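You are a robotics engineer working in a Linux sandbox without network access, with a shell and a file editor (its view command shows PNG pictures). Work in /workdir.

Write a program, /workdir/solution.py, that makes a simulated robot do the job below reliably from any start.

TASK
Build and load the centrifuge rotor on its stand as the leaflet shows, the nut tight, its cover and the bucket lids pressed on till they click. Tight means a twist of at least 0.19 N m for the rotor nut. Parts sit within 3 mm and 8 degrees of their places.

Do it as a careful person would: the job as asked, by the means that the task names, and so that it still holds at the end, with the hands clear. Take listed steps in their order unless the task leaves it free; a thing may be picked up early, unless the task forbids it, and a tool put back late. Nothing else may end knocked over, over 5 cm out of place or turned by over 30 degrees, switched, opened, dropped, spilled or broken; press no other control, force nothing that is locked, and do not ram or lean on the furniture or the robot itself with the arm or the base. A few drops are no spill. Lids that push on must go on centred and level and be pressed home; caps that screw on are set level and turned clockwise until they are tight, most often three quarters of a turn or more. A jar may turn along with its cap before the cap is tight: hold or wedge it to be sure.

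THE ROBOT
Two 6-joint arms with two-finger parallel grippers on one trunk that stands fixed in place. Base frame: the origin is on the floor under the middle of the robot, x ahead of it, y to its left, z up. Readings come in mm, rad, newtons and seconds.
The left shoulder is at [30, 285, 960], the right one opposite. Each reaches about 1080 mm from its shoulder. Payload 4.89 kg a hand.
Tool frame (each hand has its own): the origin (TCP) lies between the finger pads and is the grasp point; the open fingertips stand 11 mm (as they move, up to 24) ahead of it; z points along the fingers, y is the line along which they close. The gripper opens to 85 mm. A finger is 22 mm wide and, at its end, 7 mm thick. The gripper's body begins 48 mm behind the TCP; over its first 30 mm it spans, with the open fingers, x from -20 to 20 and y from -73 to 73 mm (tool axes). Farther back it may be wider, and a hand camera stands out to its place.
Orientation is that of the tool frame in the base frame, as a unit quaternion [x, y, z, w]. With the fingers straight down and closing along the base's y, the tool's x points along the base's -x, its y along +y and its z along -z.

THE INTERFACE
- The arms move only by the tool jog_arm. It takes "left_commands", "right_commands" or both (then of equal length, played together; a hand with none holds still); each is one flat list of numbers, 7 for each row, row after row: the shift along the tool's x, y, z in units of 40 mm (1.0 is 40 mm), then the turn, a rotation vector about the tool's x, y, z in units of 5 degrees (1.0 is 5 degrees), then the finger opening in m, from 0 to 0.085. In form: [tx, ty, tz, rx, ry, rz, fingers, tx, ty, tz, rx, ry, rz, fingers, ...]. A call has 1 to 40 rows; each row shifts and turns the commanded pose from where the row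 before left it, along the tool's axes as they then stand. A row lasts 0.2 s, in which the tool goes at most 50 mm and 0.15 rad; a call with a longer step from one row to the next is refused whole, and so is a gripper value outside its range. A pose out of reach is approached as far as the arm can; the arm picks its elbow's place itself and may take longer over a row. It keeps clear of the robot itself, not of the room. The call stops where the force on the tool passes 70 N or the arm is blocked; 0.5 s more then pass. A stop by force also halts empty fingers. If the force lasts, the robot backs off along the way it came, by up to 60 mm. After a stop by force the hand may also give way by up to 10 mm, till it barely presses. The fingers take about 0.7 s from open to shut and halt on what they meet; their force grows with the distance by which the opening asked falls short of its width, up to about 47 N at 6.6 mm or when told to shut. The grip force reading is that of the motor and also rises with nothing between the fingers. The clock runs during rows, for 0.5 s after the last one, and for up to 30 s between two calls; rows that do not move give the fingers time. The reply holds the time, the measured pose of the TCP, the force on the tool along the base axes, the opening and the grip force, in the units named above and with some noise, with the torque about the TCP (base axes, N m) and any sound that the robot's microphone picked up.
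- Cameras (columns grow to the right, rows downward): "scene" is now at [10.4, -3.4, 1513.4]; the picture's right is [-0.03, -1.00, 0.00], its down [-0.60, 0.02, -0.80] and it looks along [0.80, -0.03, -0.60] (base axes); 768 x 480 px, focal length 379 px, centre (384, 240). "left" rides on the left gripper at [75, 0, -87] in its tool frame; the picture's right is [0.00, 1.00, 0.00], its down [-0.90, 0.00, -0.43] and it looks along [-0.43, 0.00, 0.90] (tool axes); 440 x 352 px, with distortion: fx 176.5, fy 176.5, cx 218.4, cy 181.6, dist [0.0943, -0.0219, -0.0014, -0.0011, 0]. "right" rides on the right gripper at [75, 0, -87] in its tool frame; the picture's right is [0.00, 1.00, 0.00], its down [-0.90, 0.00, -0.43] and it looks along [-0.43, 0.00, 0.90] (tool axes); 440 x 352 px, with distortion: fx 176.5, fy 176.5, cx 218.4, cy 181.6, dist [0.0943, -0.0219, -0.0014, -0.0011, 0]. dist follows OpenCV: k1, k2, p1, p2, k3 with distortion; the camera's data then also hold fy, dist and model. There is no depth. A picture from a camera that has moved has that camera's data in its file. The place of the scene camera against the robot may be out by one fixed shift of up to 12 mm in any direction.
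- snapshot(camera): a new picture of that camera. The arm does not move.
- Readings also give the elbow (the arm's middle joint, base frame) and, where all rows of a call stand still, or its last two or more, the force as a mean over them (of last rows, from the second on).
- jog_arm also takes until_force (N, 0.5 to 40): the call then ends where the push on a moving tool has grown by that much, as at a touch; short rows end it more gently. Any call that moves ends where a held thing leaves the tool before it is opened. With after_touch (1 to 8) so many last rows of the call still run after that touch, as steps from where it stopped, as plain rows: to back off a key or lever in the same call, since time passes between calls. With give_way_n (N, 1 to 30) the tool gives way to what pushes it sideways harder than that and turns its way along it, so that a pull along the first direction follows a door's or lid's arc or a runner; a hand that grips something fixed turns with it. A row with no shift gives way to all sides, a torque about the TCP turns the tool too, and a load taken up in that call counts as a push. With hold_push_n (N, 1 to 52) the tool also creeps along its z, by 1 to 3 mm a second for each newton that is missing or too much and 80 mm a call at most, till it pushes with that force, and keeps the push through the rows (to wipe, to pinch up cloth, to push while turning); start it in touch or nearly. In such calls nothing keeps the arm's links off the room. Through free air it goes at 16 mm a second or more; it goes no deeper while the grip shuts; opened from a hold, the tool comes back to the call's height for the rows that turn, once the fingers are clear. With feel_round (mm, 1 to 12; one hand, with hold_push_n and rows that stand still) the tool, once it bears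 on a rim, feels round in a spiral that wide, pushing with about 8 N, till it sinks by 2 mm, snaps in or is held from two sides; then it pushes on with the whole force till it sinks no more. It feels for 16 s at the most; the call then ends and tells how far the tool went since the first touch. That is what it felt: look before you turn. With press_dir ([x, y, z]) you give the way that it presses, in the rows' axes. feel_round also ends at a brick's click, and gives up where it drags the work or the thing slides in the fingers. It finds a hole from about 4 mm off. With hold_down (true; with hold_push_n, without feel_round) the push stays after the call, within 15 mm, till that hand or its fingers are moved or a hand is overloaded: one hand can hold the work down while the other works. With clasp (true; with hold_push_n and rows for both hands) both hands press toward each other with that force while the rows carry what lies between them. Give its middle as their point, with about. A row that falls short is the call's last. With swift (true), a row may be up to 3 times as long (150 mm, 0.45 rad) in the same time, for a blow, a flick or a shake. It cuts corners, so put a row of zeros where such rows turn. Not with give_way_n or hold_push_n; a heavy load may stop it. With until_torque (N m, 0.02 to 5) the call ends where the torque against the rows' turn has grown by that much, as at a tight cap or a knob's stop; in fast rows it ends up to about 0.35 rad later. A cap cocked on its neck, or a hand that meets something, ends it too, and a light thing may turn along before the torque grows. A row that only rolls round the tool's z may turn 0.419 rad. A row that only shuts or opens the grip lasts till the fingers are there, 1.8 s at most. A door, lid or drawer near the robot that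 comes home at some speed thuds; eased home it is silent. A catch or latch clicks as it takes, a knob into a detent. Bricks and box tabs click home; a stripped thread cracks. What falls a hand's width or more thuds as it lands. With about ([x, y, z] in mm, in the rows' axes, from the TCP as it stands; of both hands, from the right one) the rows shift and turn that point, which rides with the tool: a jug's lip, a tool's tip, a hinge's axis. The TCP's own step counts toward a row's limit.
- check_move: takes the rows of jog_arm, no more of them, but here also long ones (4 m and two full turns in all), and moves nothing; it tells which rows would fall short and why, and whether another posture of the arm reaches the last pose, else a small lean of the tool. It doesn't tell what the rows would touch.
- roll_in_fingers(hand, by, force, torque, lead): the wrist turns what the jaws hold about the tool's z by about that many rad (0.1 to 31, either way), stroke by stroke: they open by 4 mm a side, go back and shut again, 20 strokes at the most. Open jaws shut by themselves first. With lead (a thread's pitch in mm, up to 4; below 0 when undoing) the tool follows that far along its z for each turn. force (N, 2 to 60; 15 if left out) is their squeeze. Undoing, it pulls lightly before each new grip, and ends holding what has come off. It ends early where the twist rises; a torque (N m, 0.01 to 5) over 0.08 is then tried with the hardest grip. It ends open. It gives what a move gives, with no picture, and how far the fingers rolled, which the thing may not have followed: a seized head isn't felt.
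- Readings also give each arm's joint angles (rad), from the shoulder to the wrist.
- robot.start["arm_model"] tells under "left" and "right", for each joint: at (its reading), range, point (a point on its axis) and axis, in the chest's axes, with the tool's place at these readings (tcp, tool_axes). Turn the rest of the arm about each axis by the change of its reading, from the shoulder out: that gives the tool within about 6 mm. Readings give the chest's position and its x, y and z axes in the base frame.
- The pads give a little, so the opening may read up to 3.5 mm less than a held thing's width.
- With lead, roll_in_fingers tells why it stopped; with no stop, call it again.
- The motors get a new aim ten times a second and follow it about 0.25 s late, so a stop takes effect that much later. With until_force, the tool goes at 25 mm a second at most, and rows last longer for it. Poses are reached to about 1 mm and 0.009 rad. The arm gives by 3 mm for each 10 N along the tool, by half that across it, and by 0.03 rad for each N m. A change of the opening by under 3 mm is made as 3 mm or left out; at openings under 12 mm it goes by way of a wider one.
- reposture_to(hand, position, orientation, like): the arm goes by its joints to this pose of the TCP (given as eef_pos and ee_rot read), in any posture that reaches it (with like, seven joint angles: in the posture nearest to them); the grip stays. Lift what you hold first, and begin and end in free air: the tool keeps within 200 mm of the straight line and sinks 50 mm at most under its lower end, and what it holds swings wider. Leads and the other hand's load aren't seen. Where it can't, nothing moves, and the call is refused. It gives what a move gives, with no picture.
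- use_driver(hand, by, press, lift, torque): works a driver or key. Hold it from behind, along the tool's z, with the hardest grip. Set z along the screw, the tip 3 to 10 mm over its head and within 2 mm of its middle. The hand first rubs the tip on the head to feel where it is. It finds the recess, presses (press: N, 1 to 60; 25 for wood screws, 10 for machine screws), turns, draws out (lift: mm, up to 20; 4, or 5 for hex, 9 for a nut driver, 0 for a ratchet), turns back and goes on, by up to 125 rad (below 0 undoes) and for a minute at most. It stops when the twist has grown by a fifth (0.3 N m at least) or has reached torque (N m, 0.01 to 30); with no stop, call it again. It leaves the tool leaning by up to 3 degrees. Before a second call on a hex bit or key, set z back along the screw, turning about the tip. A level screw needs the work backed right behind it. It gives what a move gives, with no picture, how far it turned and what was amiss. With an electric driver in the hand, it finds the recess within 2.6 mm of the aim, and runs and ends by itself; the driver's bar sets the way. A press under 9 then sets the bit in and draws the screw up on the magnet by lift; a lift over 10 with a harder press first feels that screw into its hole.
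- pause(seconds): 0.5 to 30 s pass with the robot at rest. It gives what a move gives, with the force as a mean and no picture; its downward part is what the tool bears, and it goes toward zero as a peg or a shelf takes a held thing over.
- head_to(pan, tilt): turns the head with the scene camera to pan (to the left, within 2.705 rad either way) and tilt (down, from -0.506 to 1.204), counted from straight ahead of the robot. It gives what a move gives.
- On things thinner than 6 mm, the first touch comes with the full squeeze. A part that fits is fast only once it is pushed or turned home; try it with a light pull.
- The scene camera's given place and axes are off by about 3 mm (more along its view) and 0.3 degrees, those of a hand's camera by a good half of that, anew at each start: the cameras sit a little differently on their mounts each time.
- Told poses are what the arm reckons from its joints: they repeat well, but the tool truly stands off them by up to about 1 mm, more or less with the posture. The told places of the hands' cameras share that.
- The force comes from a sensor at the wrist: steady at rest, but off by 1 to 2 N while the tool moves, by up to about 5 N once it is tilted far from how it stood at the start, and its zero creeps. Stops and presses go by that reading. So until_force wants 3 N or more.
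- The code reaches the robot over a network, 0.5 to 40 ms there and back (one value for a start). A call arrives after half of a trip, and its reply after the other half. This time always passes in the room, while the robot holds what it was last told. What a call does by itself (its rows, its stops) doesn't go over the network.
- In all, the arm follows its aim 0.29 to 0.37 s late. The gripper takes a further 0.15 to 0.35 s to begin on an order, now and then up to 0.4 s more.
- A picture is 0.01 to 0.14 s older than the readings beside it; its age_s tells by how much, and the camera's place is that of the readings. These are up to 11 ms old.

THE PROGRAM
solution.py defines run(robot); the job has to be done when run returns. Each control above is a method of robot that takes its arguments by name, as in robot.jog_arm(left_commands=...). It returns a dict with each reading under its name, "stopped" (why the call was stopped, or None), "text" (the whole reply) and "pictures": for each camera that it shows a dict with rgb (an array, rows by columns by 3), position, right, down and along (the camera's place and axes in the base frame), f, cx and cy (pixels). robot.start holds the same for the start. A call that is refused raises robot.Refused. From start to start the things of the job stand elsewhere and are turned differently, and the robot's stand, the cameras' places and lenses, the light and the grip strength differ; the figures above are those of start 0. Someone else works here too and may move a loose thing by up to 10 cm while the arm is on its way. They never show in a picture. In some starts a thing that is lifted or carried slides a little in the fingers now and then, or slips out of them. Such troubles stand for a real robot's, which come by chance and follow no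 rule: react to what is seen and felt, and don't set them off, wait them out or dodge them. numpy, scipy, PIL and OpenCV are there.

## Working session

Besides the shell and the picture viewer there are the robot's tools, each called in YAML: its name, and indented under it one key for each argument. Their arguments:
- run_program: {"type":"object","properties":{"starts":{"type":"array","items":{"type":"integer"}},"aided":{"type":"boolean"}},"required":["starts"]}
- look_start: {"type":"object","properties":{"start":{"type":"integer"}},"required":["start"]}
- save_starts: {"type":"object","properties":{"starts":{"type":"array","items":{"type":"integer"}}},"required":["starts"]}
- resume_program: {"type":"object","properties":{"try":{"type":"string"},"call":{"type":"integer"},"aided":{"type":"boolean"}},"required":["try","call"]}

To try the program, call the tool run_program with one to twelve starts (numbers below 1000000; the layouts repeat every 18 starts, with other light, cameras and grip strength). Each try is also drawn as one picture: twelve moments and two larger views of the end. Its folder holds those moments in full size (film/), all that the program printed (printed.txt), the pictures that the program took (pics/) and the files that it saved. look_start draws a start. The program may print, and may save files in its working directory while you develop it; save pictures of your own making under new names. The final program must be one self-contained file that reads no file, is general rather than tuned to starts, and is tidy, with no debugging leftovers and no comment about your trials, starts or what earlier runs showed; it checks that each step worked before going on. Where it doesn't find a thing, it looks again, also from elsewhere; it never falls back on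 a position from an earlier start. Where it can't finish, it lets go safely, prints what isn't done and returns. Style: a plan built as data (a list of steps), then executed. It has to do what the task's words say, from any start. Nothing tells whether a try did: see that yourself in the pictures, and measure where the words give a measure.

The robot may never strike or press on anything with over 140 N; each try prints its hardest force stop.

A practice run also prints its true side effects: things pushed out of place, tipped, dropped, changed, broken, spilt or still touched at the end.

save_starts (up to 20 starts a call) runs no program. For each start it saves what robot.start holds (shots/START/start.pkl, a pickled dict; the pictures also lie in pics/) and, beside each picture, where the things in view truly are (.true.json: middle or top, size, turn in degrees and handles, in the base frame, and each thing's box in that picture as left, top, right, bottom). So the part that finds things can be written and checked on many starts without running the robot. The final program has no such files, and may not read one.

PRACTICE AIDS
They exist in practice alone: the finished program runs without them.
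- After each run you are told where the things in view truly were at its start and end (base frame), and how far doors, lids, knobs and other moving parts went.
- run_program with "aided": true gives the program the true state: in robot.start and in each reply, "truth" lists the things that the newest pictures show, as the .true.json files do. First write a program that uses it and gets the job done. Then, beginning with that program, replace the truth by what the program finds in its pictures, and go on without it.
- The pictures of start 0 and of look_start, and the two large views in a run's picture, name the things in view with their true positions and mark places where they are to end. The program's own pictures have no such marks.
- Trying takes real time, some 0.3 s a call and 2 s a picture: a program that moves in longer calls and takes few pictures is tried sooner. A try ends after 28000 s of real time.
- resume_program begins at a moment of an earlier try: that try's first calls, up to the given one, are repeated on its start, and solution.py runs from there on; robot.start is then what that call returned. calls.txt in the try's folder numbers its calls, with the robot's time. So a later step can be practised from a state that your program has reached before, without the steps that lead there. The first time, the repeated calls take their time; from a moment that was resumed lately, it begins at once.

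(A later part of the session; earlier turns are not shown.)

```bash
cd /workdir; ls; ls old dev src; wc -l src/*.py; diff -r old/src8 src
```

```text
dev
old
pics
runs
shots
solution.py
src
start0
tmp
dev:
after.sh
base.py
build.py
collect.py
crop.py
debug.py
drops.py
ends.py
hooks.py
lab.py
lg.sh
mont.py
res.py
seg.sh
slips.py
sub.py
tri.py
v.py
vt.py

old:
final_039.py
src1
src2
src3
src4
src5
src6
src7
src8

src:
10_geometry.py
20_parts.py
30_vision.py
35_finding.py
40_hand.py
45_holds.py
50_bench.py
60_job.py
  168 src/10_geometry.py
  175 src/20_parts.py
  256 src/30_vision.py
  228 src/35_finding.py
  157 src/40_hand.py
  152 src/45_holds.py
  310 src/50_bench.py
  500 src/60_job.py
 1946 total
diff -r old/src8/20_parts.py src/20_parts.py
59c59,60
< BARE_TUBE = Shape([Solid(lathe((4.6, 0), (12.8, 16), (12.8, 79.5)), "dark"), TUBE_CAP])
---
> BARE_TUBE = Shape([Solid(lathe((4.6, 0), (12.8, 16), (12.8, 79.5)), "brown"),
>                    Solid(lathe((13.8, 79.5), (13.8, 92))), TUBE_CAP])
diff -r old/src8/30_vision.py src/30_vision.py
9a10
>     "brown": (0.85, -0.4, -1.0),
12a14
> CHANCE = 0.35  # the share of a shape's edge points that may fit where the shape is not
23a26
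>         self.glare = cv2.blur(rgb.min(-1), (3, 3)) >= 248
63a67,70
>     def index(self, pixels):
>         at = np.clip(np.rint(pixels), 0, self.size - 1).astype(int)
>         return at[..., 1], at[..., 0]
> 
66,67c73
<         at = np.clip(np.rint(pixels), 0, self.size - 1).astype(int)
<         return inside & (self.free[at[..., 1], at[..., 0]] > 0)
---
>         return inside & (self.free[self.index(pixels)] > 0)
161c167
<     """Fitted values, and for each shape which of its edge points bear them out."""
---
>     """Fitted values, and for each shape how far each of its edge points bears them out."""
174c180
<     each value is expected to lie.
---
>     each value is expected to lie. An edge of no set tone may be lost in glare, where it counts as chance.
179c185
<         seen = []
---
>         seen, glaring = [], []
184a191
>             glaring.append(view.glare[view.index(pixels)] & ~tones.any(-1))
201c208,209
<     return Fit(values, np.split((np.abs(miss) < 0.9) & (strength > 0.015), np.cumsum([len(s[0]) for s in seen])[:-1]))
---
>     borne = np.where((np.abs(miss) < 0.9) & (strength > 0.015), 1, CHANCE * np.concatenate(glaring))
>     return Fit(values, np.split(borne, np.cumsum([len(s[0]) for s in seen])[:-1]))
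diff -r old/src8/35_finding.py src/35_finding.py
17c17
<         return (self.support - 0.35) * math.sqrt(self.count)
---
>         return (self.support - CHANCE) * math.sqrt(self.count)
21c21
<         return self.weight >= 3 or self.support >= 0.72
---
>         return self.weight >= 3 or self.support >= (0.85 if is_leaning(self.pose) else 0.72)
166c166
<     found = [sighting] if sighting.count >= 20 and sighting.support >= 0.5 and (coloured or sighting.weight > 5) else []
---
>     found = [sighting] if sighting.count >= 20 and sighting.support >= 0.5 and (coloured or sighting.weight > 4) else []
```

```bash
cd /workdir; cat src/60_job.py
```

```text
# ------------------------------------------------------------------- the job

WORK_AREA = np.array([800.0, 0.0, 900.0])
HEAD_VIEWS = ((0, 0.6), (0.3, 0.75), (-0.3, 0.75), (0, 0.4))
STAND_VIEWS = {"left": ((-25, 15), (-65, 25), (10, 30)), "right": ((30, 20), (65, 28), (0, 32))}
# Where a hand looks from: the tool's place beside the stand, its heading and its lean.
SURVEY = {"left": (((-50, 250, 230), 0, 5), ((-120, 30, 200), 0, 0)),
          "right": (((40, -300, 260), 5, 15), ((-80, -280, 260), 0, 0))}
SEARCH = {"left": (((-170, 300, 200), 0, 0), ((-120, 560, 230), 10, 0), ((70, 480, 230), 0, 20),
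                   ((80, 130, 230), -40, 22), ((-10, 170, 220), -80, 15)),
          "right": (((-190, -130, 200), 0, 0), ((-190, -400, 200), 0, 0), ((-120, -660, 230), -10, 0),
                    ((60, -560, 230), 0, 20), ((70, -110, 230), 40, 25), ((-20, -90, 220), 80, 18))}
# What is tried when a part does not go in: a shift along the heading, one across it, and a turn.
NUDGES = ((0, 0, 0), (0, 0, 4), (0, 0, -4), (1.5, 0, 0), (-1.5, 0, 0), (0, 1.5, 0), (0, -1.5, 0), (3, 0, 0), (-3, 0, 0))
# How far a part in the fingers is expected to be shifted along, and turned about, the tool's axes.
FIRM, ASKEW = (1.5, 0.3, 0.4, 0.2, 0.7, 0.2), (3, 0.5, 3, 1, 6, 1)
ATTEMPTS = 16


class Job:
    def __init__(self, robot):
        self.robot = robot
        self.clicks = []
        self.hands = [Hand(robot, side, self.clicks) for side in ("left", "right")]
        self.bench = None
        self.move = None           # the one that is under way
        self.lost_at = None        # where a part went missing that has not been looked for yet
        self.doubtful = None       # a move that may have left the present step's part on its seat

    # ---- getting about

    def travel(self, hand, goal):
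        """Takes the other hand out of the way, and this one to the goal."""
        for other in self.hands:
            if other is not hand and not other.parked:
                self.go(other, other.home)
        self.go(hand, goal)

    def go(self, hand, goal):
        """Up, across over all that is in the way, and down to the goal. A part is carried no higher than need be."""
        step, ramp = (22, 20) if hand.load else (34, 0)
        line = [hand.pose] + between(hand.pose, goal, step, 6)
        needs = np.array([tool[2, 3] + (self.bench.rise_for(hand, tool) if self.bench else 0) for tool in line])
        needs[[0, -1]] = np.maximum(needs[[0, -1]], [hand.place[2], goal[2, 3]])
        heights = [(needs - ramp * np.abs(np.arange(len(line)) - k)).max() for k in range(len(line))]
        line = [shifted(tool, UP * (height - tool[2, 3])) for tool, height in zip(line, heights)]
        path = between(hand.pose, line[0], step, 6) + line + line[-1:] + between(line[-1], goal, step, 6)
        path = [hand.within_reach(tool) for tool in path]
        steps = [tool for a, b in zip([hand.pose] + path, path) for tool in between(a, b, 45, 8)]
        if not hand.jog(steps):
            raise Trouble(f"the {hand.side} arm was stopped on its way: {hand.stopped}")
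        if norm(path[-1][:3, 3] - hand.place) > 8 or norm(turn_between(path[-1], hand.pose)) > 4:
            raise Trouble(f"the {hand.side} arm did not get where it was sent")

    # ---- looking round

    def park(self):
        for hand in sorted(self.hands, key=lambda h: h.parked):
            self.go(hand, hand.home)

    def overviews(self):
        """Views of the whole bench, from one place after another."""
        for pan, tilt in HEAD_VIEWS:
            self.robot.head_to(pan=pan, tilt=tilt)
            yield View(self.robot.snapshot(camera="scene")["pictures"]["scene"])
        for hand in self.hands:
            yield hand.look()

    def get_ready(self):
        """Finds the stand, measures it and the hands' cameras against each other, and surveys the parts."""
        self.park()
        stand = next(filter(None, (find_stand(view, WORK_AREA, 400) for view in self.overviews())), None)
        if stand is None:
            raise Trouble("the stand is not found")
        self.bench = Bench(stand.pose, self.hands)
        stands = []
        for hand in reversed(self.hands):
            stand = self.measure_stand(hand)
            stands.append([*stand[:3, 3], yaw_of(stand)])
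            self.bench.stand = upright(np.mean(stands, 0)[:3], np.mean(stands, 0)[3])
            for station in SURVEY[hand.side]:
                self.look_from(hand, *station)

    def measure_stand(self, hand):
        views = []
        for distance in (220, 260, 190):
            for heading, lean in STAND_VIEWS[hand.side]:
                self.travel(hand, viewpoint(self.bench.stand[:3, 3] + UP * 50, distance, heading, lean, 5))
                views.append(hand.look())
            mount, stand, support = calibrate(views, hand.mount, self.bench.stand)
            if support >= 0.45:
                hand.mount = mount
                return stand
        raise Trouble(f"the {hand.side} hand's camera does not make out the stand")

    def look_from(self, hand, offset, heading, lean):
        hand.asked = OPEN
        self.travel(hand, tool_pose(self.bench.stand[:3, 3] + offset, heading, lean))
        self.bench.take_in(hand.look(), self.bench.below(hand.place), 330)

    def search(self, kind):
        """Looks for a missing part from further and further places, and then closely at whatever might be it."""
        bench = self.bench
        bench.upset.add(kind)
        bench.forget(*bench.having("unsure", kind))
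        near = (0, 0, 0) if self.lost_at is None else self.lost_at - bench.stand[:3, 3]
        self.lost_at = None
        stations = [(hand, station) for hand in self.hands for station in SURVEY[hand.side] + SEARCH[hand.side]]
        for hand, station in sorted(stations, key=lambda pair: norm(np.subtract(pair[1][0], near)[:2]) + 150 * pair[0].parked):
            if bench.missing(kind):
                self.look_from(hand, *station)
        for thing in sorted(bench.having("unsure", kind), key=lambda t: -t.weight)[:5]:
            if bench.missing(kind):
                with suppress(Trouble):
                    self.study(thing)
        if not bench.having("loose", kind) and bench.having("unsure", kind):
            max(bench.having("unsure", kind), key=lambda t: (t.studied, t.weight)).state = "loose"

    def find_again(self, hand, thing):
        view = hand.look()
        thing.weight = 0
        if thing not in self.bench.take_in(view, self.bench.below(thing.middle), 130, thing):
            self.bench.forget(thing)
            raise Trouble(f"the {thing.kind.name} is not where it was")
        return view

    def study(self, thing):
        """Looks at a thing from the side: a bucket with one of its pins facing the camera, a lying part across its axis."""
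        for _ in range(3):
            before = thing.pose
            yaw = math.degrees(math.atan2(*before[1::-1, 0 if thing.stands else 2]))
            headings = [yaw + side + off for side in (-90, 90) for off in (-12, 0, 12)]
            choices = [*self.bench.viewpoints(thing, headings, (20, 28, 36) if thing.stands else (0, 12, 24))]
            choices = choices or [*self.bench.viewpoints(thing, range(-90, 91, 30), (0, 15, 30, 45))]
            if not choices:
                break
            _, hand, tool = max(choices, key=lambda choice: choice[0])
            hand.asked = OPEN
            self.travel(hand, tool)
            view = self.find_again(hand, thing)
            if thing.stands and thing.kind.shape is BUCKET:
                thing.pose = turn_to_pins(view, thing.pose, range(-90, 90, 3))
            if norm(turn_between(before, thing.pose)) < 12:
                break
        thing.studied = True

    # ---- taking a part

    def fetch(self, kind, seat):
        """Takes a part of this kind in hand, ready to be set on the seat."""
        bench = self.bench
        for _ in range(12):
            if self.lost_at is not None or not bench.having("loose", kind):
                self.search(kind)
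            move = bench.next_move(kind, seat)
            things = [move.thing] if move else bench.having("loose", kind)
            vague = [thing for thing in things if thing.vague]
            if vague:
                self.study(vague[0])
                continue
            if (not move or bench.is_stuck(move.thing)) and any(map(self.shove, things)):
                continue
            move = self.move = move or bench.make_room(kind)
            if move is None:
                break
            self.take(move)
            if move.goal is seat:
                return move
            self.put_down(move.hand, move.goal, move.setting)
        for thing in filter(bench.is_under_loose_rotor, bench.having("loose", kind)):
            self.uncover(thing)
            raise Trouble("the rotor had to come off again for it")
        bench.given_up += bench.having("loose", kind)
        bench.forget(*bench.having("loose", kind))
        raise Trouble("none is found that the fingers can get at")

    def uncover(self, stray):
        """Sets aside what is on the spindle, and then the thing that has fallen under it."""
        for thing in [*reversed(self.bench.having("fitted")), stray]:
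            thing.state = "loose"
            move = self.move = self.bench.move_aside(thing)
            if move:
                self.take(move)
                self.put_down(move.hand, move.goal, move.setting)
            elif thing is not stray or not self.shove(stray):
                raise Trouble(f"the {thing.kind.name} cannot be set aside")

    def shove(self, thing):
        """Slides a thing into the open, where it has to be found anew. Tells whether there was a way."""
        shove = self.bench.shove_for(thing)
        if shove is None:
            return False
        hand, (outside, start, end, away) = shove.hand, shove.path
        hand.asked = 0
        self.travel(hand, outside)
        self.bench.forget(thing)
        self.lost_at = end[:3, 3]
        free = hand.move(start, step=4, until_force=4)
        if free and not shove.presses:
            hand.move(end, step=4, until_force=10)
        elif shove.presses and norm(hand.place - start[:3, 3]) < 15:
            if free:
                hand.move(shifted(start, UP * -10), step=1.5, still=0, until_force=3)
            hand.push_down(3, between(hand.pose, shifted(hand.pose, shove.shift), 2, 90), rows=0)
        hand.move(hand.pose @ inverse(end) @ away, step=10)
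        return True

    def take(self, move):
        hand, thing, hold, kind = move.hand, move.thing, move.hold, move.thing.kind
        planned, was_vague = move.taking, thing.vague
        hand.asked = hold.opening
        above = headroom(planned, hold, thing.points)
        self.travel(hand, shifted(planned, above))
        self.find_again(hand, thing)
        goal = move.taking
        if thing.vague and not was_vague or norm(turn_between(planned, goal)) > 20:
            raise Trouble(f"the {kind.name} is not as it was")
        if self.bench.merit(hand, goal, hold.opening, kind.lift, self.bench.posts(but=[thing]) - [0, 0, 0, 1]) is None:
            raise Trouble(f"there is no room for the fingers beside the {kind.name}")
        hand.move(shifted(goal, above), step=10)
        if not hand.move(goal, step=5, until_force=8):
            hand.move(shifted(goal, above), step=10)
            raise Trouble(f"the fingers met something beside the {kind.name}")
        hand.trim(goal)
        if not hand.close_on(hold):
            hand.move(shifted(goal, above), step=10)
            raise Trouble(f"the fingers missed the {kind.name}")
        if thing.racked:
            self.bench.rack = np.vstack([self.bench.rack, posts_at(thing.pose, RACK_POSTS)])
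        move.taken = move.grip = inverse(hand.pose) @ thing.pose
        move.grip[1, 3] -= kind.middle(move.grip)[1]
        hand.load, thing.state = move, "held"
        hand.move(shifted(hand.pose, UP * 8), step=3, still=0)
        hand.rise(CARRY_GAP, step=8)
        self.check_grip(hand, hand.look())
        move.taken = move.grip

    def check_grip(self, hand, view):
        """Measures how the part sits in the fingers, and whether it has slid down in them."""
        move, kind = hand.load, hand.load.thing.kind
        shape = kind.shape if move.thing.stands else kind.bare
        if not hand.holds:
            raise Trouble("it has slipped out of the fingers")
        at = view.tool @ move.taken
        held = fit_held(view, kind, shape, move.taken, FIRM, (4, 2, 1.5))
        sunk, _ = best_shift(view, shape, at, grid((0, 1), (0, 1), (6, 0.5)) - UP * 5)
        guesses = [(sunk, FIRM, 0)] if sunk[2] < -2.5 else []
        if held.support < 0.55:
            guesses += [(best_shift(view, shape, at, grid((8, 1), (0, 1), (8, 1)) @ view.tool[:3, :3].T)[0], ASKEW, 0.1)]
        for shift, spread, margin in guesses:
            slid = fit_held(view, kind, shape, inverse(view.tool) @ shifted(at, shift), spread, (4, 3, 2, 1.5))
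            if slid.support > held.support + margin:
                held, move.taken = slid, slid.pose
        if held.support < 0.35:
            raise Trouble("it sits askew in the fingers")
        move.grip = held.pose
        return held

    # ---- setting it down

    def over(self, hand, seat, height, tool=None, period=0):
        """The pose, about as turned as `tool`, that holds the part this far over a seat."""
        grip = hand.load.grip
        spin = yaw_of(inverse(seat) @ (hand.pose if tool is None else tool) @ grip)
        return spun(shifted(seat, UP * height), spin - wrap(spin, period) if period else spin) @ inverse(grip)

    def height_over(self, hand, seat):
        return apply(hand.pose, hand.load.grip[:3, 3])[2] - seat[2, 3]

    def put_down(self, hand, place, tool):
        """Sets the part in hand down loose."""
        thing = hand.load.thing
        self.travel(hand, self.over(hand, place, CARRY_GAP, tool))
        hand.move(self.over(hand, place, -4, tool), step=4, until_force=5)
        self.let_go(hand.load)
        thing.pose, thing.state, thing.weight, thing.studied = place, "loose", 0, False

    def let_go(self, move):
        hand = move.hand
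        hand.load = None
        hand.set_fingers(move.hold.opening)
        hand.rise(move.headroom[2])

    def line_up(self, hand, step):
        """Brings the part over its seat, by pictures that show them both. Returns the seat as they show it."""
        kind = step.kind
        for _ in range(3):
            view = hand.look()
            self.check_grip(hand, view)
            receiver = kind.onto and self.bench.fitted(kind.onto, self.bench.seat(kind, step.fork))
            shift, _ = self.bench.sight(view.without([(kind.shape, view.tool @ hand.load.grip)]), receiver)
            seat = shifted(self.bench.seat(kind, step.fork), shift)
            goal = self.over(hand, seat, kind.entry + HOVER, period=kind.period)
            if norm((goal[:3, 3] - hand.place) * [1, 1, 0.5]) < 4:
                break
            hand.trim(goal)
        goal = self.over(hand, seat, kind.entry + 5, period=kind.period)
        hand.move(goal, step=5)
        hand.trim(goal)
        return seat

    def lower(self, hand, seat):
        """Lowers the part onto its seat, giving way sideways and trying round about. Tells whether it went."""
        kind, free = hand.load.thing.kind, hand.force
        axes = upright((0, 0, 0), heading_of(hand.pose))
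        for forward, sideways, turn in NUDGES:
            if turn and not kind.period:
                continue
            aim = spun(shifted(seat, apply(axes, (forward, sideways, 0))), turn)
            for _ in range(4):
                hand.move(*(self.over(hand, aim, height, period=kind.period)
                            for height in (self.height_over(hand, aim) - 0.1, kind.short)),
                          step=2.2, still=0, until_force=4 if kind.shape is NUT else 6)
                hand.jog([], still=2)
                height, push = self.height_over(hand, seat), (hand.force - free) * [1, 1, 0]
                if height < kind.enough:
                    return True
                if norm(push) < 1.5:
                    break
                aim = shifted(aim, push / norm(push) * min(1.2, 0.3 * norm(push)))
            hand.rise(5, step=3)
        return False

    def bring(self, step):
        """Fetches the step's part and holds it on its seat."""
        kind = step.kind
        move = self.doubtful = self.fetch(kind, self.bench.seat(kind, step.fork))
        hand = move.hand
        for _ in range(2):
            self.travel(hand, self.over(hand, move.goal, kind.entry + HOVER, move.setting, kind.period))
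            move.goal = self.line_up(hand, step)
            if self.lower(hand, move.goal):
                return move
        raise Trouble("it does not go onto its seat")

    def find_seated(self, move, step):
        """If a part is on the step's seat already, shuts the fingers on it as this move would have."""
        hand, hold = move.hand, move.hold
        hand.asked = hold.opening
        self.travel(hand, shifted(move.setting, move.headroom))
        thing = self.see_seated(hand, step)
        if thing:
            self.bench.forget(thing)
            goal = upright(thing.place, yaw_of(move.setting @ inverse(hold.tool)))
            hand.move(shifted(goal @ hold.tool, UP * max(step.kind.short, 0)), step=4, until_force=6)
            if hand.close_on(hold, leeway=5.5):
                return replace(move, thing=thing, goal=goal, grip=inverse(hold.tool))
        self.doubtful = None
        return None

    def see_seated(self, hand, step):
        """The step's part, noted as fitted, if a look shows it on its seat."""
        seat = self.bench.seat(step.kind, step.fork)
        thing = Thing(step.kind, seat, "fitted")
        self.bench.things.append(thing)
        _, support = self.bench.sight(hand.look(), thing)
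        if support >= 0.45 and norm(thing.place - seat[:3, 3]) <= 5:
            return thing
        self.bench.forget(thing)
        return None

    # ---- the ways of making a part fast

    def screw_on(self, move):
        hand = move.hand
        hand.load = None
        for _ in range(8):
            hand.call("roll_in_fingers", hand=hand.side, by=31, force=20, torque=0.3, lead=PITCH)
            down = apply(hand.pose, move.grip[:3, 3])[2] - move.goal[2, 3] < 4
            tight = down and "twist" in (hand.stopped or "")
            if tight:
                break
            if hand.stopped and not down:
                hand.call("roll_in_fingers", hand=hand.side, by=-3, force=30, lead=-PITCH)
        self.let_go(move)
        if not tight:
            raise Trouble("it does not get tight")

    def press_on(self, move):
        hand = move.hand
        self.let_go(move)
        hand.set_fingers(0)
        edge = apply(hand.pose, (min(9.5, 3 * lean_of(hand.pose)), 0, fingertip(0)))
        touching = shifted(hand.pose, apply(move.goal, UP * move.thing.kind.height) - edge)
        hand.move(shifted(touching, UP * 8), step=5)
        hand.trim(shifted(touching, UP * 8))
        hand.move(shifted(touching, UP * -3), step=1.2, still=0, until_force=4)
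        for force in (15, 30, 45, 52):
            if force < 50 or self.clicks[-1:] != ["snap"]:
                hand.push_down(force)
        hand.push_down(2)
        hand.move(shifted(touching, UP * 20), step=5)
        if self.clicks[-1:] != ["snap"]:
            raise Trouble("it has not clicked")

    def close_bucket(self, move):
        """The rotor has some play on its drive, so the lid is first used to turn it square to the stand."""
        rotor = self.bench.fitted("rotor", self.bench.stand)
        off = wrap(yaw_of(self.bench.stand) - yaw_of(rotor.pose), 90)
        if abs(off) > 1.5:
            turn = upright(rotor.place, off) @ pose(-rotor.place)
            move.hand.move(turn @ move.hand.pose, step=1, until_force=8)
            move.goal = turn @ move.goal
            for thing in self.bench.having("fitted"):
                thing.pose = turn @ thing.pose
        self.press_on(move)

    # ---- the steps

    def left_of(self, plan):
        """The steps whose parts are not fitted."""
        return plan[len(self.bench.having("fitted")):] if self.bench else plan

    def carry_out(self, plan):
        troubles = Counter()
        while self.left_of(plan):
            step = self.left_of(plan)[0]
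            try:
                self.recover()
                self.fit(step)
            except (Trouble, self.robot.Refused) as trouble:
                print(f"{step}: {trouble}")
                self.bench.upset.add(step.kind)
                troubles[step] += 1
            if troubles[step] >= ATTEMPTS:
                raise Trouble(f"the {step.part} could not be fitted")

    def fit(self, step):
        move = (self.doubtful and self.find_seated(self.doubtful, step)) or self.bring(step)
        try:
            step.means(self, move)
        finally:
            self.bench.forget(move.thing)
        if not self.see_seated(move.hand, step):
            self.lost_at = move.goal[:3, 3]
            raise Trouble("it is not seen on its seat")
        self.move = self.doubtful = None
        self.clicks.clear()

    def recover(self):
        """Empties the hand after a trouble, and notes what not to try in the same way again."""
        move, self.move = self.move, None
        if move is None:
            return
        hand = move.hand
        if hand.load:
            hand.call("pause", seconds=1)
        if hand.load and not hand.holds:
            hand.load, self.lost_at = None, hand.place
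            self.bench.forget(move.thing)
            return
        move.thing.mishaps += 1
        self.bench.failures.append(hand.pose if hand.load else move.taking)
        if hand.load:
            self.move = move
            self.put_down(hand, move.thing.pose, move.taking)
            self.move = None

    def finish(self):
        """Sets down what is still in hand and takes both hands clear."""
        for action in (self.recover, self.recover, self.park):
            with suppress(Trouble, self.robot.Refused):
                action()


@dataclass(frozen=True)
class Step:
    part: str
    means: callable
    fork: int = None

    @property
    def kind(self):
        return KINDS[self.part]

    def __str__(self):
        return self.part if self.fork is None else f"{self.part} for fork {self.fork}"


FORKS = (0, 1, 3, 2)  # the far ones first
PLAN = [Step("rotor", Job.let_go), Step("washer", Job.let_go), Step("nut", Job.screw_on), Step("cover", Job.press_on),
        *(Step("bucket", Job.let_go, fork) for fork in FORKS),
        *(Step("sleeve", Job.let_go, fork) for fork in FORKS),
        *(Step("tube", Job.let_go, fork) for fork in FORKS),
        *(Step("lid", Job.close_bucket, fork) for fork in FORKS)]


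def run(robot):
    job = Job(robot)
    try:
        job.get_ready()
        job.carry_out(PLAN)
    except (Trouble, robot.Refused) as trouble:
        print(f"Stopped: {trouble}.")
    finally:
        job.finish()
        left = job.left_of(PLAN)
        print("Not done: " + ", ".join(map(str, left)) if left else "The rotor is built and loaded.")
```

```bash
cd /workdir; cat src/50_bench.py
```

```text
# ----------------------------------------------------------------- the bench

def spins(kind, at):
    """The turns about a part's axis at which it can be gripped."""
    if 45 < tilt_of(at) < 135:
        return [half + roll for half in (0, 180) for roll in (0, -10, 10, -18, 18)]
    return range(0, 360, 90 if kind.shape is ROTOR else 10)


def best(moves):
    return max(moves, key=lambda move: move.merit, default=None)


class Bench:
    """What is known about where the stand and the parts are, and how the hands can get at them."""

    def __init__(self, stand, hands):
        self.stand, self.hands = stand, hands
        self.things = []
        self.rack = np.zeros((0, 4))  # posts for the parts of the rack that have been emptied
        self.failures = []            # tool poses at which something went wrong
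        self.given_up = []            # things that could not be got at, and may not be parts at all
        self.upset = set()            # the kinds of which a part may have fallen over

    def having(self, state, kind=None):
        return [thing for thing in self.things if thing.state == state and kind in (None, thing.kind)]

    def missing(self, kind):
        return kind.count > sum(thing.kind is kind and thing.state != "unsure" for thing in self.things)

    def forget(self, *things):
        self.things = [thing for thing in self.things if thing not in things]

    def below(self, place):
        return np.array([place[0], place[1], self.stand[2, 3]])

    def fitted(self, name, near):
        return min(self.having("fitted", KINDS[name]), key=lambda t: norm(t.place - near[:3, 3]))

    def seat(self, kind, fork=None):
        """Where a part belongs: on the spindle, or in the fork that points this many quarter turns round."""
        if fork is None:
            return self.stand @ pose(UP * kind.seat)
        rotor = self.fitted("rotor", self.stand)
        yaw = yaw_of(self.stand) + 90 * fork
        yaw += wrap(yaw_of(rotor.pose) - yaw, 90)
        seat = upright(self.below(rotor.place), yaw) @ pose((FORK_RADIUS, 0, kind.seat))
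        if kind.onto:
            seat[:2, 3] = self.fitted(kind.onto, seat).place[:2]
        return seat

    def built(self, but=None):
        """The shapes and poses of the stand and of what is on it."""
        return [(STAND, self.stand)] + [(t.kind.shape, t.pose) for t in self.having("fitted") if t is not but]

    def posts(self, but=(), wider=0):
        """All obstacles but these things, with loose things taken as `wider` than they are."""
        rows = [posts_at(self.stand, STAND_POSTS + LEAFLET_POSTS), self.rack]
        rows += [thing.posts for thing in self.having("fitted") if thing not in but]
        rows += [thing.posts + [0, 0, 0, wider] for thing in self.having("loose") if thing not in but]
        return np.vstack(rows)

    def rise_for(self, hand, tool):
        """How far a hand at this pose has to rise, or may sink, to pass over all things with what it holds."""
        outline = gripper(round(hand.asked or hand.opening)).surface
        if hand.load:
            outline = np.vstack([outline, apply(hand.load.grip, hand.load.thing.kind.shape.surface)])
        posts = np.vstack([self.posts(wider=0 if hand.load else 30), [*self.stand[:3, 3], 2000]])
        return max(rise_over(apply(tool, outline), posts, CARRY_GAP), rise_over(hand.posture(tool)[1], posts, WRIST_RADIUS))

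    # ---- reading pictures

    def sight(self, view, focus=None):
        """Fits the stand, the rotor and one more fitted thing to a view, and notes how they sit.

        Tells by how much the whole seems shifted in this view, and how well the last of them fitted.
        """
        things = [t for t in self.having("fitted") if t.kind.shape is ROTOR and t is not focus] + [focus] * bool(focus)
        views = [view.behind(self.built()[1:])] + [view.behind(self.built(but=thing)) for thing in things]
        spread = [1.5, 1.5, 1]
        for thing in things:
            spread += [0.3, 0.3, 0.3, 2] if thing.kind.shape is ROTOR else [1.5, 1.5, 0.3, 1e-3]

        def poses(v):
            return [spun(shifted(t.pose, own[:3]), own[3]) for t, own in zip(things, v[3:].reshape(-1, 4))]

        def layout(v):
            shapes = [STAND] + [thing.kind.seated for thing in things]
            return [(part, view.pose, shape, shifted(at, v[:3]))
                    for part, shape, at in zip(views, shapes, [self.stand] + poses(v))]

        fit = fit_edges(layout, spread, (4, 3, 2, 1.5))
        for thing, at in zip(things, poses(fit.values)):
            if thing.kind.shape is ROTOR:
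                at[:3, 3] = thing.place
            thing.pose = at
        return fit.values[:3], fit.support(slice(-1, None))

    def take_in(self, view, centre, half, expected=None):
        """Notes the loose parts that a view shows around a place on the bench, and returns them."""
        wanted = {kind: kind.count - len(self.having("fitted", kind) + self.having("held", kind)) for kind in KINDS.values()}
        beside, upon = view.without(self.built()), view.behind(self.built())
        sightings = []
        for kind in filter(wanted.get, wanted):
            found = find_parts(beside, kind, centre, half) + (find_fallen(beside, kind, centre, half) if kind in self.upset else [])
            found = [sighting for sighting in found if self.in_the_open(kind.middle(sighting.pose))]
            if kind in self.upset and self.missing(kind) and norm(centre - self.stand[:3, 3]) < half:
                found += self.parts_on_stand(upon, kind)
            sightings += [((1 if is_standing(s.pose) else 0.9) * s.weight, kind, s) for s in found]
        if expected:
            sightings += [((1.5 if expected.studied else 1) * sighting.weight, expected.kind, sighting)
                          for sighting in find_near(upon, expected.kind, expected.pose)]
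        covered, seen = np.zeros_like(view.free), []
        for _, kind, sighting in sorted(sightings, key=lambda entry: -entry[0]):
            mask = view.mask(kind.bare, sighting.pose)
            if wanted[kind] and (mask & covered).sum() <= 0.5 * mask.sum():
                wanted[kind] -= 1
                covered |= mask
                seen.append(self.note(kind, sighting))
        return seen

    def parts_on_stand(self, view, kind):
        """Parts that have fallen against the stand's plate, onto it, or onto the rotor."""
        tone = kind.colour[0]
        alike = [t for t in self.having("fitted")[1:] if tone in ("dark", "blue", t.kind.colour[0])]
        view = view.without([(thing.kind.shape, thing.pose) for thing in alike])
        for level, nearest, farthest in STAND_LEVELS:
            area = (view, kind, self.stand[:3, 3] + UP * level, 170)
            leaning = find_leaning(*area) if kind.height > 40 else ()
            for sighting in (*find_parts(*area), *find_fallen(*area), *leaning):
                if nearest < np.abs(kind.middle(inverse(self.stand) @ sighting.pose)[:2]).max() < farthest:
                    yield sighting

    def in_the_open(self, place):
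        """Whether a place is off the stand and short of the leaflet, whose drawings look like parts."""
        ahead, aside, _ = apply(inverse(self.stand), place)
        return ahead < (215 if abs(aside) < 350 else 260) and max(abs(ahead), abs(aside)) > 80

    def note(self, kind, sighting):
        seen = Thing(kind, sighting.pose, "unsure")
        known = self.having("loose", kind) + self.having("unsure", kind)
        thing = min(known, key=lambda t: norm(t.middle - seen.middle), default=None)
        if thing is None or norm(thing.middle - seen.middle) > 28:
            thing = seen
            self.things.append(thing)
        if kind.period and thing.stands and seen.stands:
            seen.pose = spun(seen.pose, kind.period * round((yaw_of(thing.pose) - yaw_of(seen.pose)) / kind.period))
        if sighting.weight >= 0.85 * thing.weight:
            thing.studied &= norm(thing.middle - seen.middle) < 6 and norm(turn_between(thing.pose, seen.pose)) < 12
            thing.pose, thing.weight, thing.support = seen.pose, sighting.weight, sighting.support
        if sighting.sure and not any(t.kind is kind and norm(t.middle - seen.middle) < 28 for t in self.given_up):
            thing.state = "loose"
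        return thing

    # ---- planning

    def merit(self, hand, tool, opening, lift, posts, flattest=64, most_awry=125):
        """How good a tool pose is, if the arm can reach it from above and touches nothing there."""
        slack, joints = hand.posture(tool)
        awry = abs(wrap(heading_of(tool) - hand.bearing(tool[:3, 3])))
        across = (self.stand[1, 3] - tool[1, 3]) * hand.mirror[1]
        if min(slack, hand.slack(shifted(tool, UP * lift))) < 4 or lean_of(tool) > flattest or awry > most_awry or across > 260:
            return None
        if min(apply(tool, gripper(opening).corners)[:, 2].min(), joints[:, 2].min() - WRIST_RADIUS) < self.stand[2, 3] + 1:
            return None
        near = posts[np.linalg.norm(posts[:, :2] - tool[:2, 3], axis=1) - posts[:, 3] < 190]
        room = min(clearance(joints, posts) - WRIST_RADIUS, clearance(apply(tool, gripper(opening).surface), near))
        if room < 2:
            return None
        failed = sum(norm((tool - other)[:2, 3]) < 25 and norm(turn_between(tool, other)) < 20 for other in self.failures)
        return min(room, 12) + min(slack, 20) / 5 - lean_of(tool) / 8 - awry / 15 - 1.5 * hand.parked - 6 * failed

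    def reaches(self, hand, thing, hold, at, lift):
        """The spins with which a hand can hold a thing at a pose, each with its merit."""
        posts = self.posts(but=[thing])
        merits = {spin: self.merit(hand, spun(at, spin) @ hold.tool, hold.opening, lift, posts)
                  for spin in spins(thing.kind, at)}
        return {spin: merit for spin, merit in merits.items() if merit is not None}

    def moves(self, thing, holds, goals, entry=0.0, period=0, short=0):
        """The best way for each hand and hold to bring a thing to each of these goals."""
        for hand, hold in itertools.product(self.hands, holds):
            takings = self.reaches(hand, thing, hold, thing.pose, thing.kind.lift)
            for goal in goals if takings else ():
                settings = self.reaches(hand, thing, hold, shifted(goal, UP * short), entry + HOVER - short)
                pairs = [(a + b, first, second) for first, a in takings.items() for second, b in settings.items()
                         if not period or (second - first) % period == 0]
                if pairs:
                    merit, first, second = max(pairs)
                    merit += 10 * thing.support - norm(goal[:3, 3] - thing.place) / 100
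                    yield Move(hand, thing, hold, first, goal, spun(goal, second) @ hold.tool, merit)

    def moves_to_seat(self, thing, seat):
        kind = thing.kind
        holds = top_holds(kind, kind.leans) if thing.stands or not kind.period else []
        return self.moves(thing, holds, [seat], kind.entry, kind.period, max(kind.short, 0))

    def free_spots(self, thing):
        """A few clear places on the bench, none far from a thing."""
        places = apply(self.stand, grid((105, 35), (560, 35), (0, 1)) - [70, 0, 0])
        room = distances(places, self.posts(but=[thing]))[0].min(1)
        cost = np.linalg.norm(places - thing.middle, axis=1) - 5 * room.clip(0, 110)
        spots = []
        for place in places[np.argsort(cost)]:
            if len(spots) < 6 and all(norm(place - other) > 90 for other in spots):
                spots.append(place)
        return spots

    def move_aside(self, thing, seat=None, away_from=()):
        """A move to a free spot from which a thing gets on toward the seat."""
        kind, posts = thing.kind, self.posts(but=[thing])
        spots = [spot for spot in self.free_spots(thing) if all(norm(spot - other.middle) > 130 for other in away_from)]
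        standing = [upright(spot) for spot in spots if not kind.raised]
        lying = [kind.resting(spot, tilt, yaw) for spot in spots for tilt in kind.tilts[:1] for yaw in range(0, 360, 45)]
        for goals in (standing, lying):
            goals = [goal for goal in goals if clearance(apply(goal, kind.shape.surface), posts) > 20]
            for move in sorted(self.moves(thing, all_holds(kind), goals), key=lambda m: -m.merit)[:40]:
                if seat is None or self.gets_on(thing, move.goal, seat):
                    return move
        return None

    def gets_on(self, thing, at, seat):
        """Whether a thing, if it were at this pose, could be taken to the seat or be stood up."""
        was, thing.pose = thing.pose, at
        upright_there = [] if thing.stands or thing.kind.raised else [upright(self.below(thing.middle))]
        gets = any(self.moves_to_seat(thing, seat)) or any(self.moves(thing, all_holds(thing.kind), upright_there))
        thing.pose = was
        return gets

    def next_move(self, kind, seat):
        """The move that gets a part of this kind on toward the seat; a fallen one comes first."""
        things = self.having("loose", kind)
        for group in ([t for t in things if not t.stands], [t for t in things if t.stands]):
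            move = best(move for thing in group for move in self.moves_to_seat(thing, seat))
            for thing in group:
                move = move or self.move_aside(thing, seat)
            if move:
                return move
        return None

    def make_room(self, kind):
        """A move that takes a neighbour away from the parts of this kind."""
        things = self.having("loose", kind)
        apart = {other: min(norm(other.middle - thing.middle) for thing in things) for other in self.having("loose")
                 if things and other.kind is not kind and not other.racked}
        moves = (self.move_aside(other, away_from=things) for other in sorted(apart, key=apart.get) if apart[other] < 110)
        return next(filter(None, moves), None)

    def is_stuck(self, thing):
        """Whether a thing leans on the stand's plate, or has been tried in vain where it is."""
        return thing.mishaps >= 2 or clearance(thing.points, posts_at(self.stand, STAND_POSTS)) < -2

    def is_under_loose_rotor(self, thing):
        """Whether a thing lies by the spindle, with the rotor on it and not yet screwed down."""
        on_spindle = self.having("fitted", KINDS["rotor"]) and not self.having("fitted", KINDS["nut"])
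        return bool(on_spindle) and norm((thing.middle - self.stand[:3, 3])[:2]) < 110

    def under_rotor(self, points, posts):
        """The clearance of points from these posts, and from the rotor, under which they may pass."""
        roofs = [clearance(points[points[:, 2] > rotor.place[2] - 2], rotor.posts) for rotor in self.having("fitted", KINDS["rotor"])]
        return min([clearance(points, posts), *roofs])

    def ways_out(self, thing, posts):
        """The shifts that slide a thing well on toward a free spot, the best first."""
        spots, solid = np.array(self.free_spots(thing)), self.posts(but=[thing])
        tight = min(self.under_rotor(thing.points, posts), 2) - 1

        def cost(shift):
            place = (thing.middle + shift)[None]
            return np.linalg.norm((spots - place)[:, :2], axis=1).min() - 2 * min(distances(place, solid)[0].min(), 90)

        shifts = []
        for way in circle(1, 0, 16):
            free = itertools.takewhile(lambda by: self.under_rotor(thing.points + way * by, posts) >= tight, range(10, 131, 10))
            shifts += [way * by for by in free if by in (50, 80, 130)]
        return sorted((shift for shift in shifts if cost(shift) < cost(0) - 30), key=cost)

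    def shove_merit(self, shove, solid, hollow):
        path, worst = shove.path, math.inf
        inner = (tool for a, b in zip(path, path[1:]) for tool in between(a, b, 30, 90))
        for tool in itertools.chain(path[1:3], inner):
            merit = self.merit(shove.hand, tool, 0, 0, hollow, 75, 165)
            if merit is None or self.under_rotor(apply(tool, gripper(0).surface), hollow[:0]) < 2:
                return None
            worst = min(worst, merit)
        return None if None in [self.merit(shove.hand, path[k], 0, 0, solid, 75, 165) for k in (0, 3)] else worst

    def shove_for(self, thing):
        """A way to slide a thing further into the open."""
        solid, hollow = self.posts(but=[thing]), self.posts(but=[thing, *self.having("fitted", KINDS["rotor"])])
        for shift in [] if thing.racked else self.ways_out(thing, hollow):
            shoves = [Shove(hand, start, shift, presses) for start, presses in shove_starts(thing, shift) for hand in self.hands]
            merits = {shove: self.shove_merit(shove, solid, hollow) for shove in shoves}
            shoves = [shove for shove in shoves if merits[shove] is not None]
            if shoves:
                return max(shoves, key=merits.get)
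        return None

    def viewpoints(self, thing, headings, leans):
        """Merit, hand and tool pose for each clear, close look at a thing."""
        posts = self.posts(but=[thing])
        target = thing.middle + UP * 15 * thing.stands
        for hand, heading, lean, distance in itertools.product(self.hands, headings, leans, (165, 200, 240)):
            tool = viewpoint(target, distance, heading, lean)
            merit = self.merit(hand, tool, OPEN, 0, self.posts(wider=10))
            ray = np.linspace(target, apply(tool, CAMERA_IN_TOOL), 30)
            if merit is not None:
                yield merit + min(clearance(ray, posts), 15) - distance / 15, hand, tool
```

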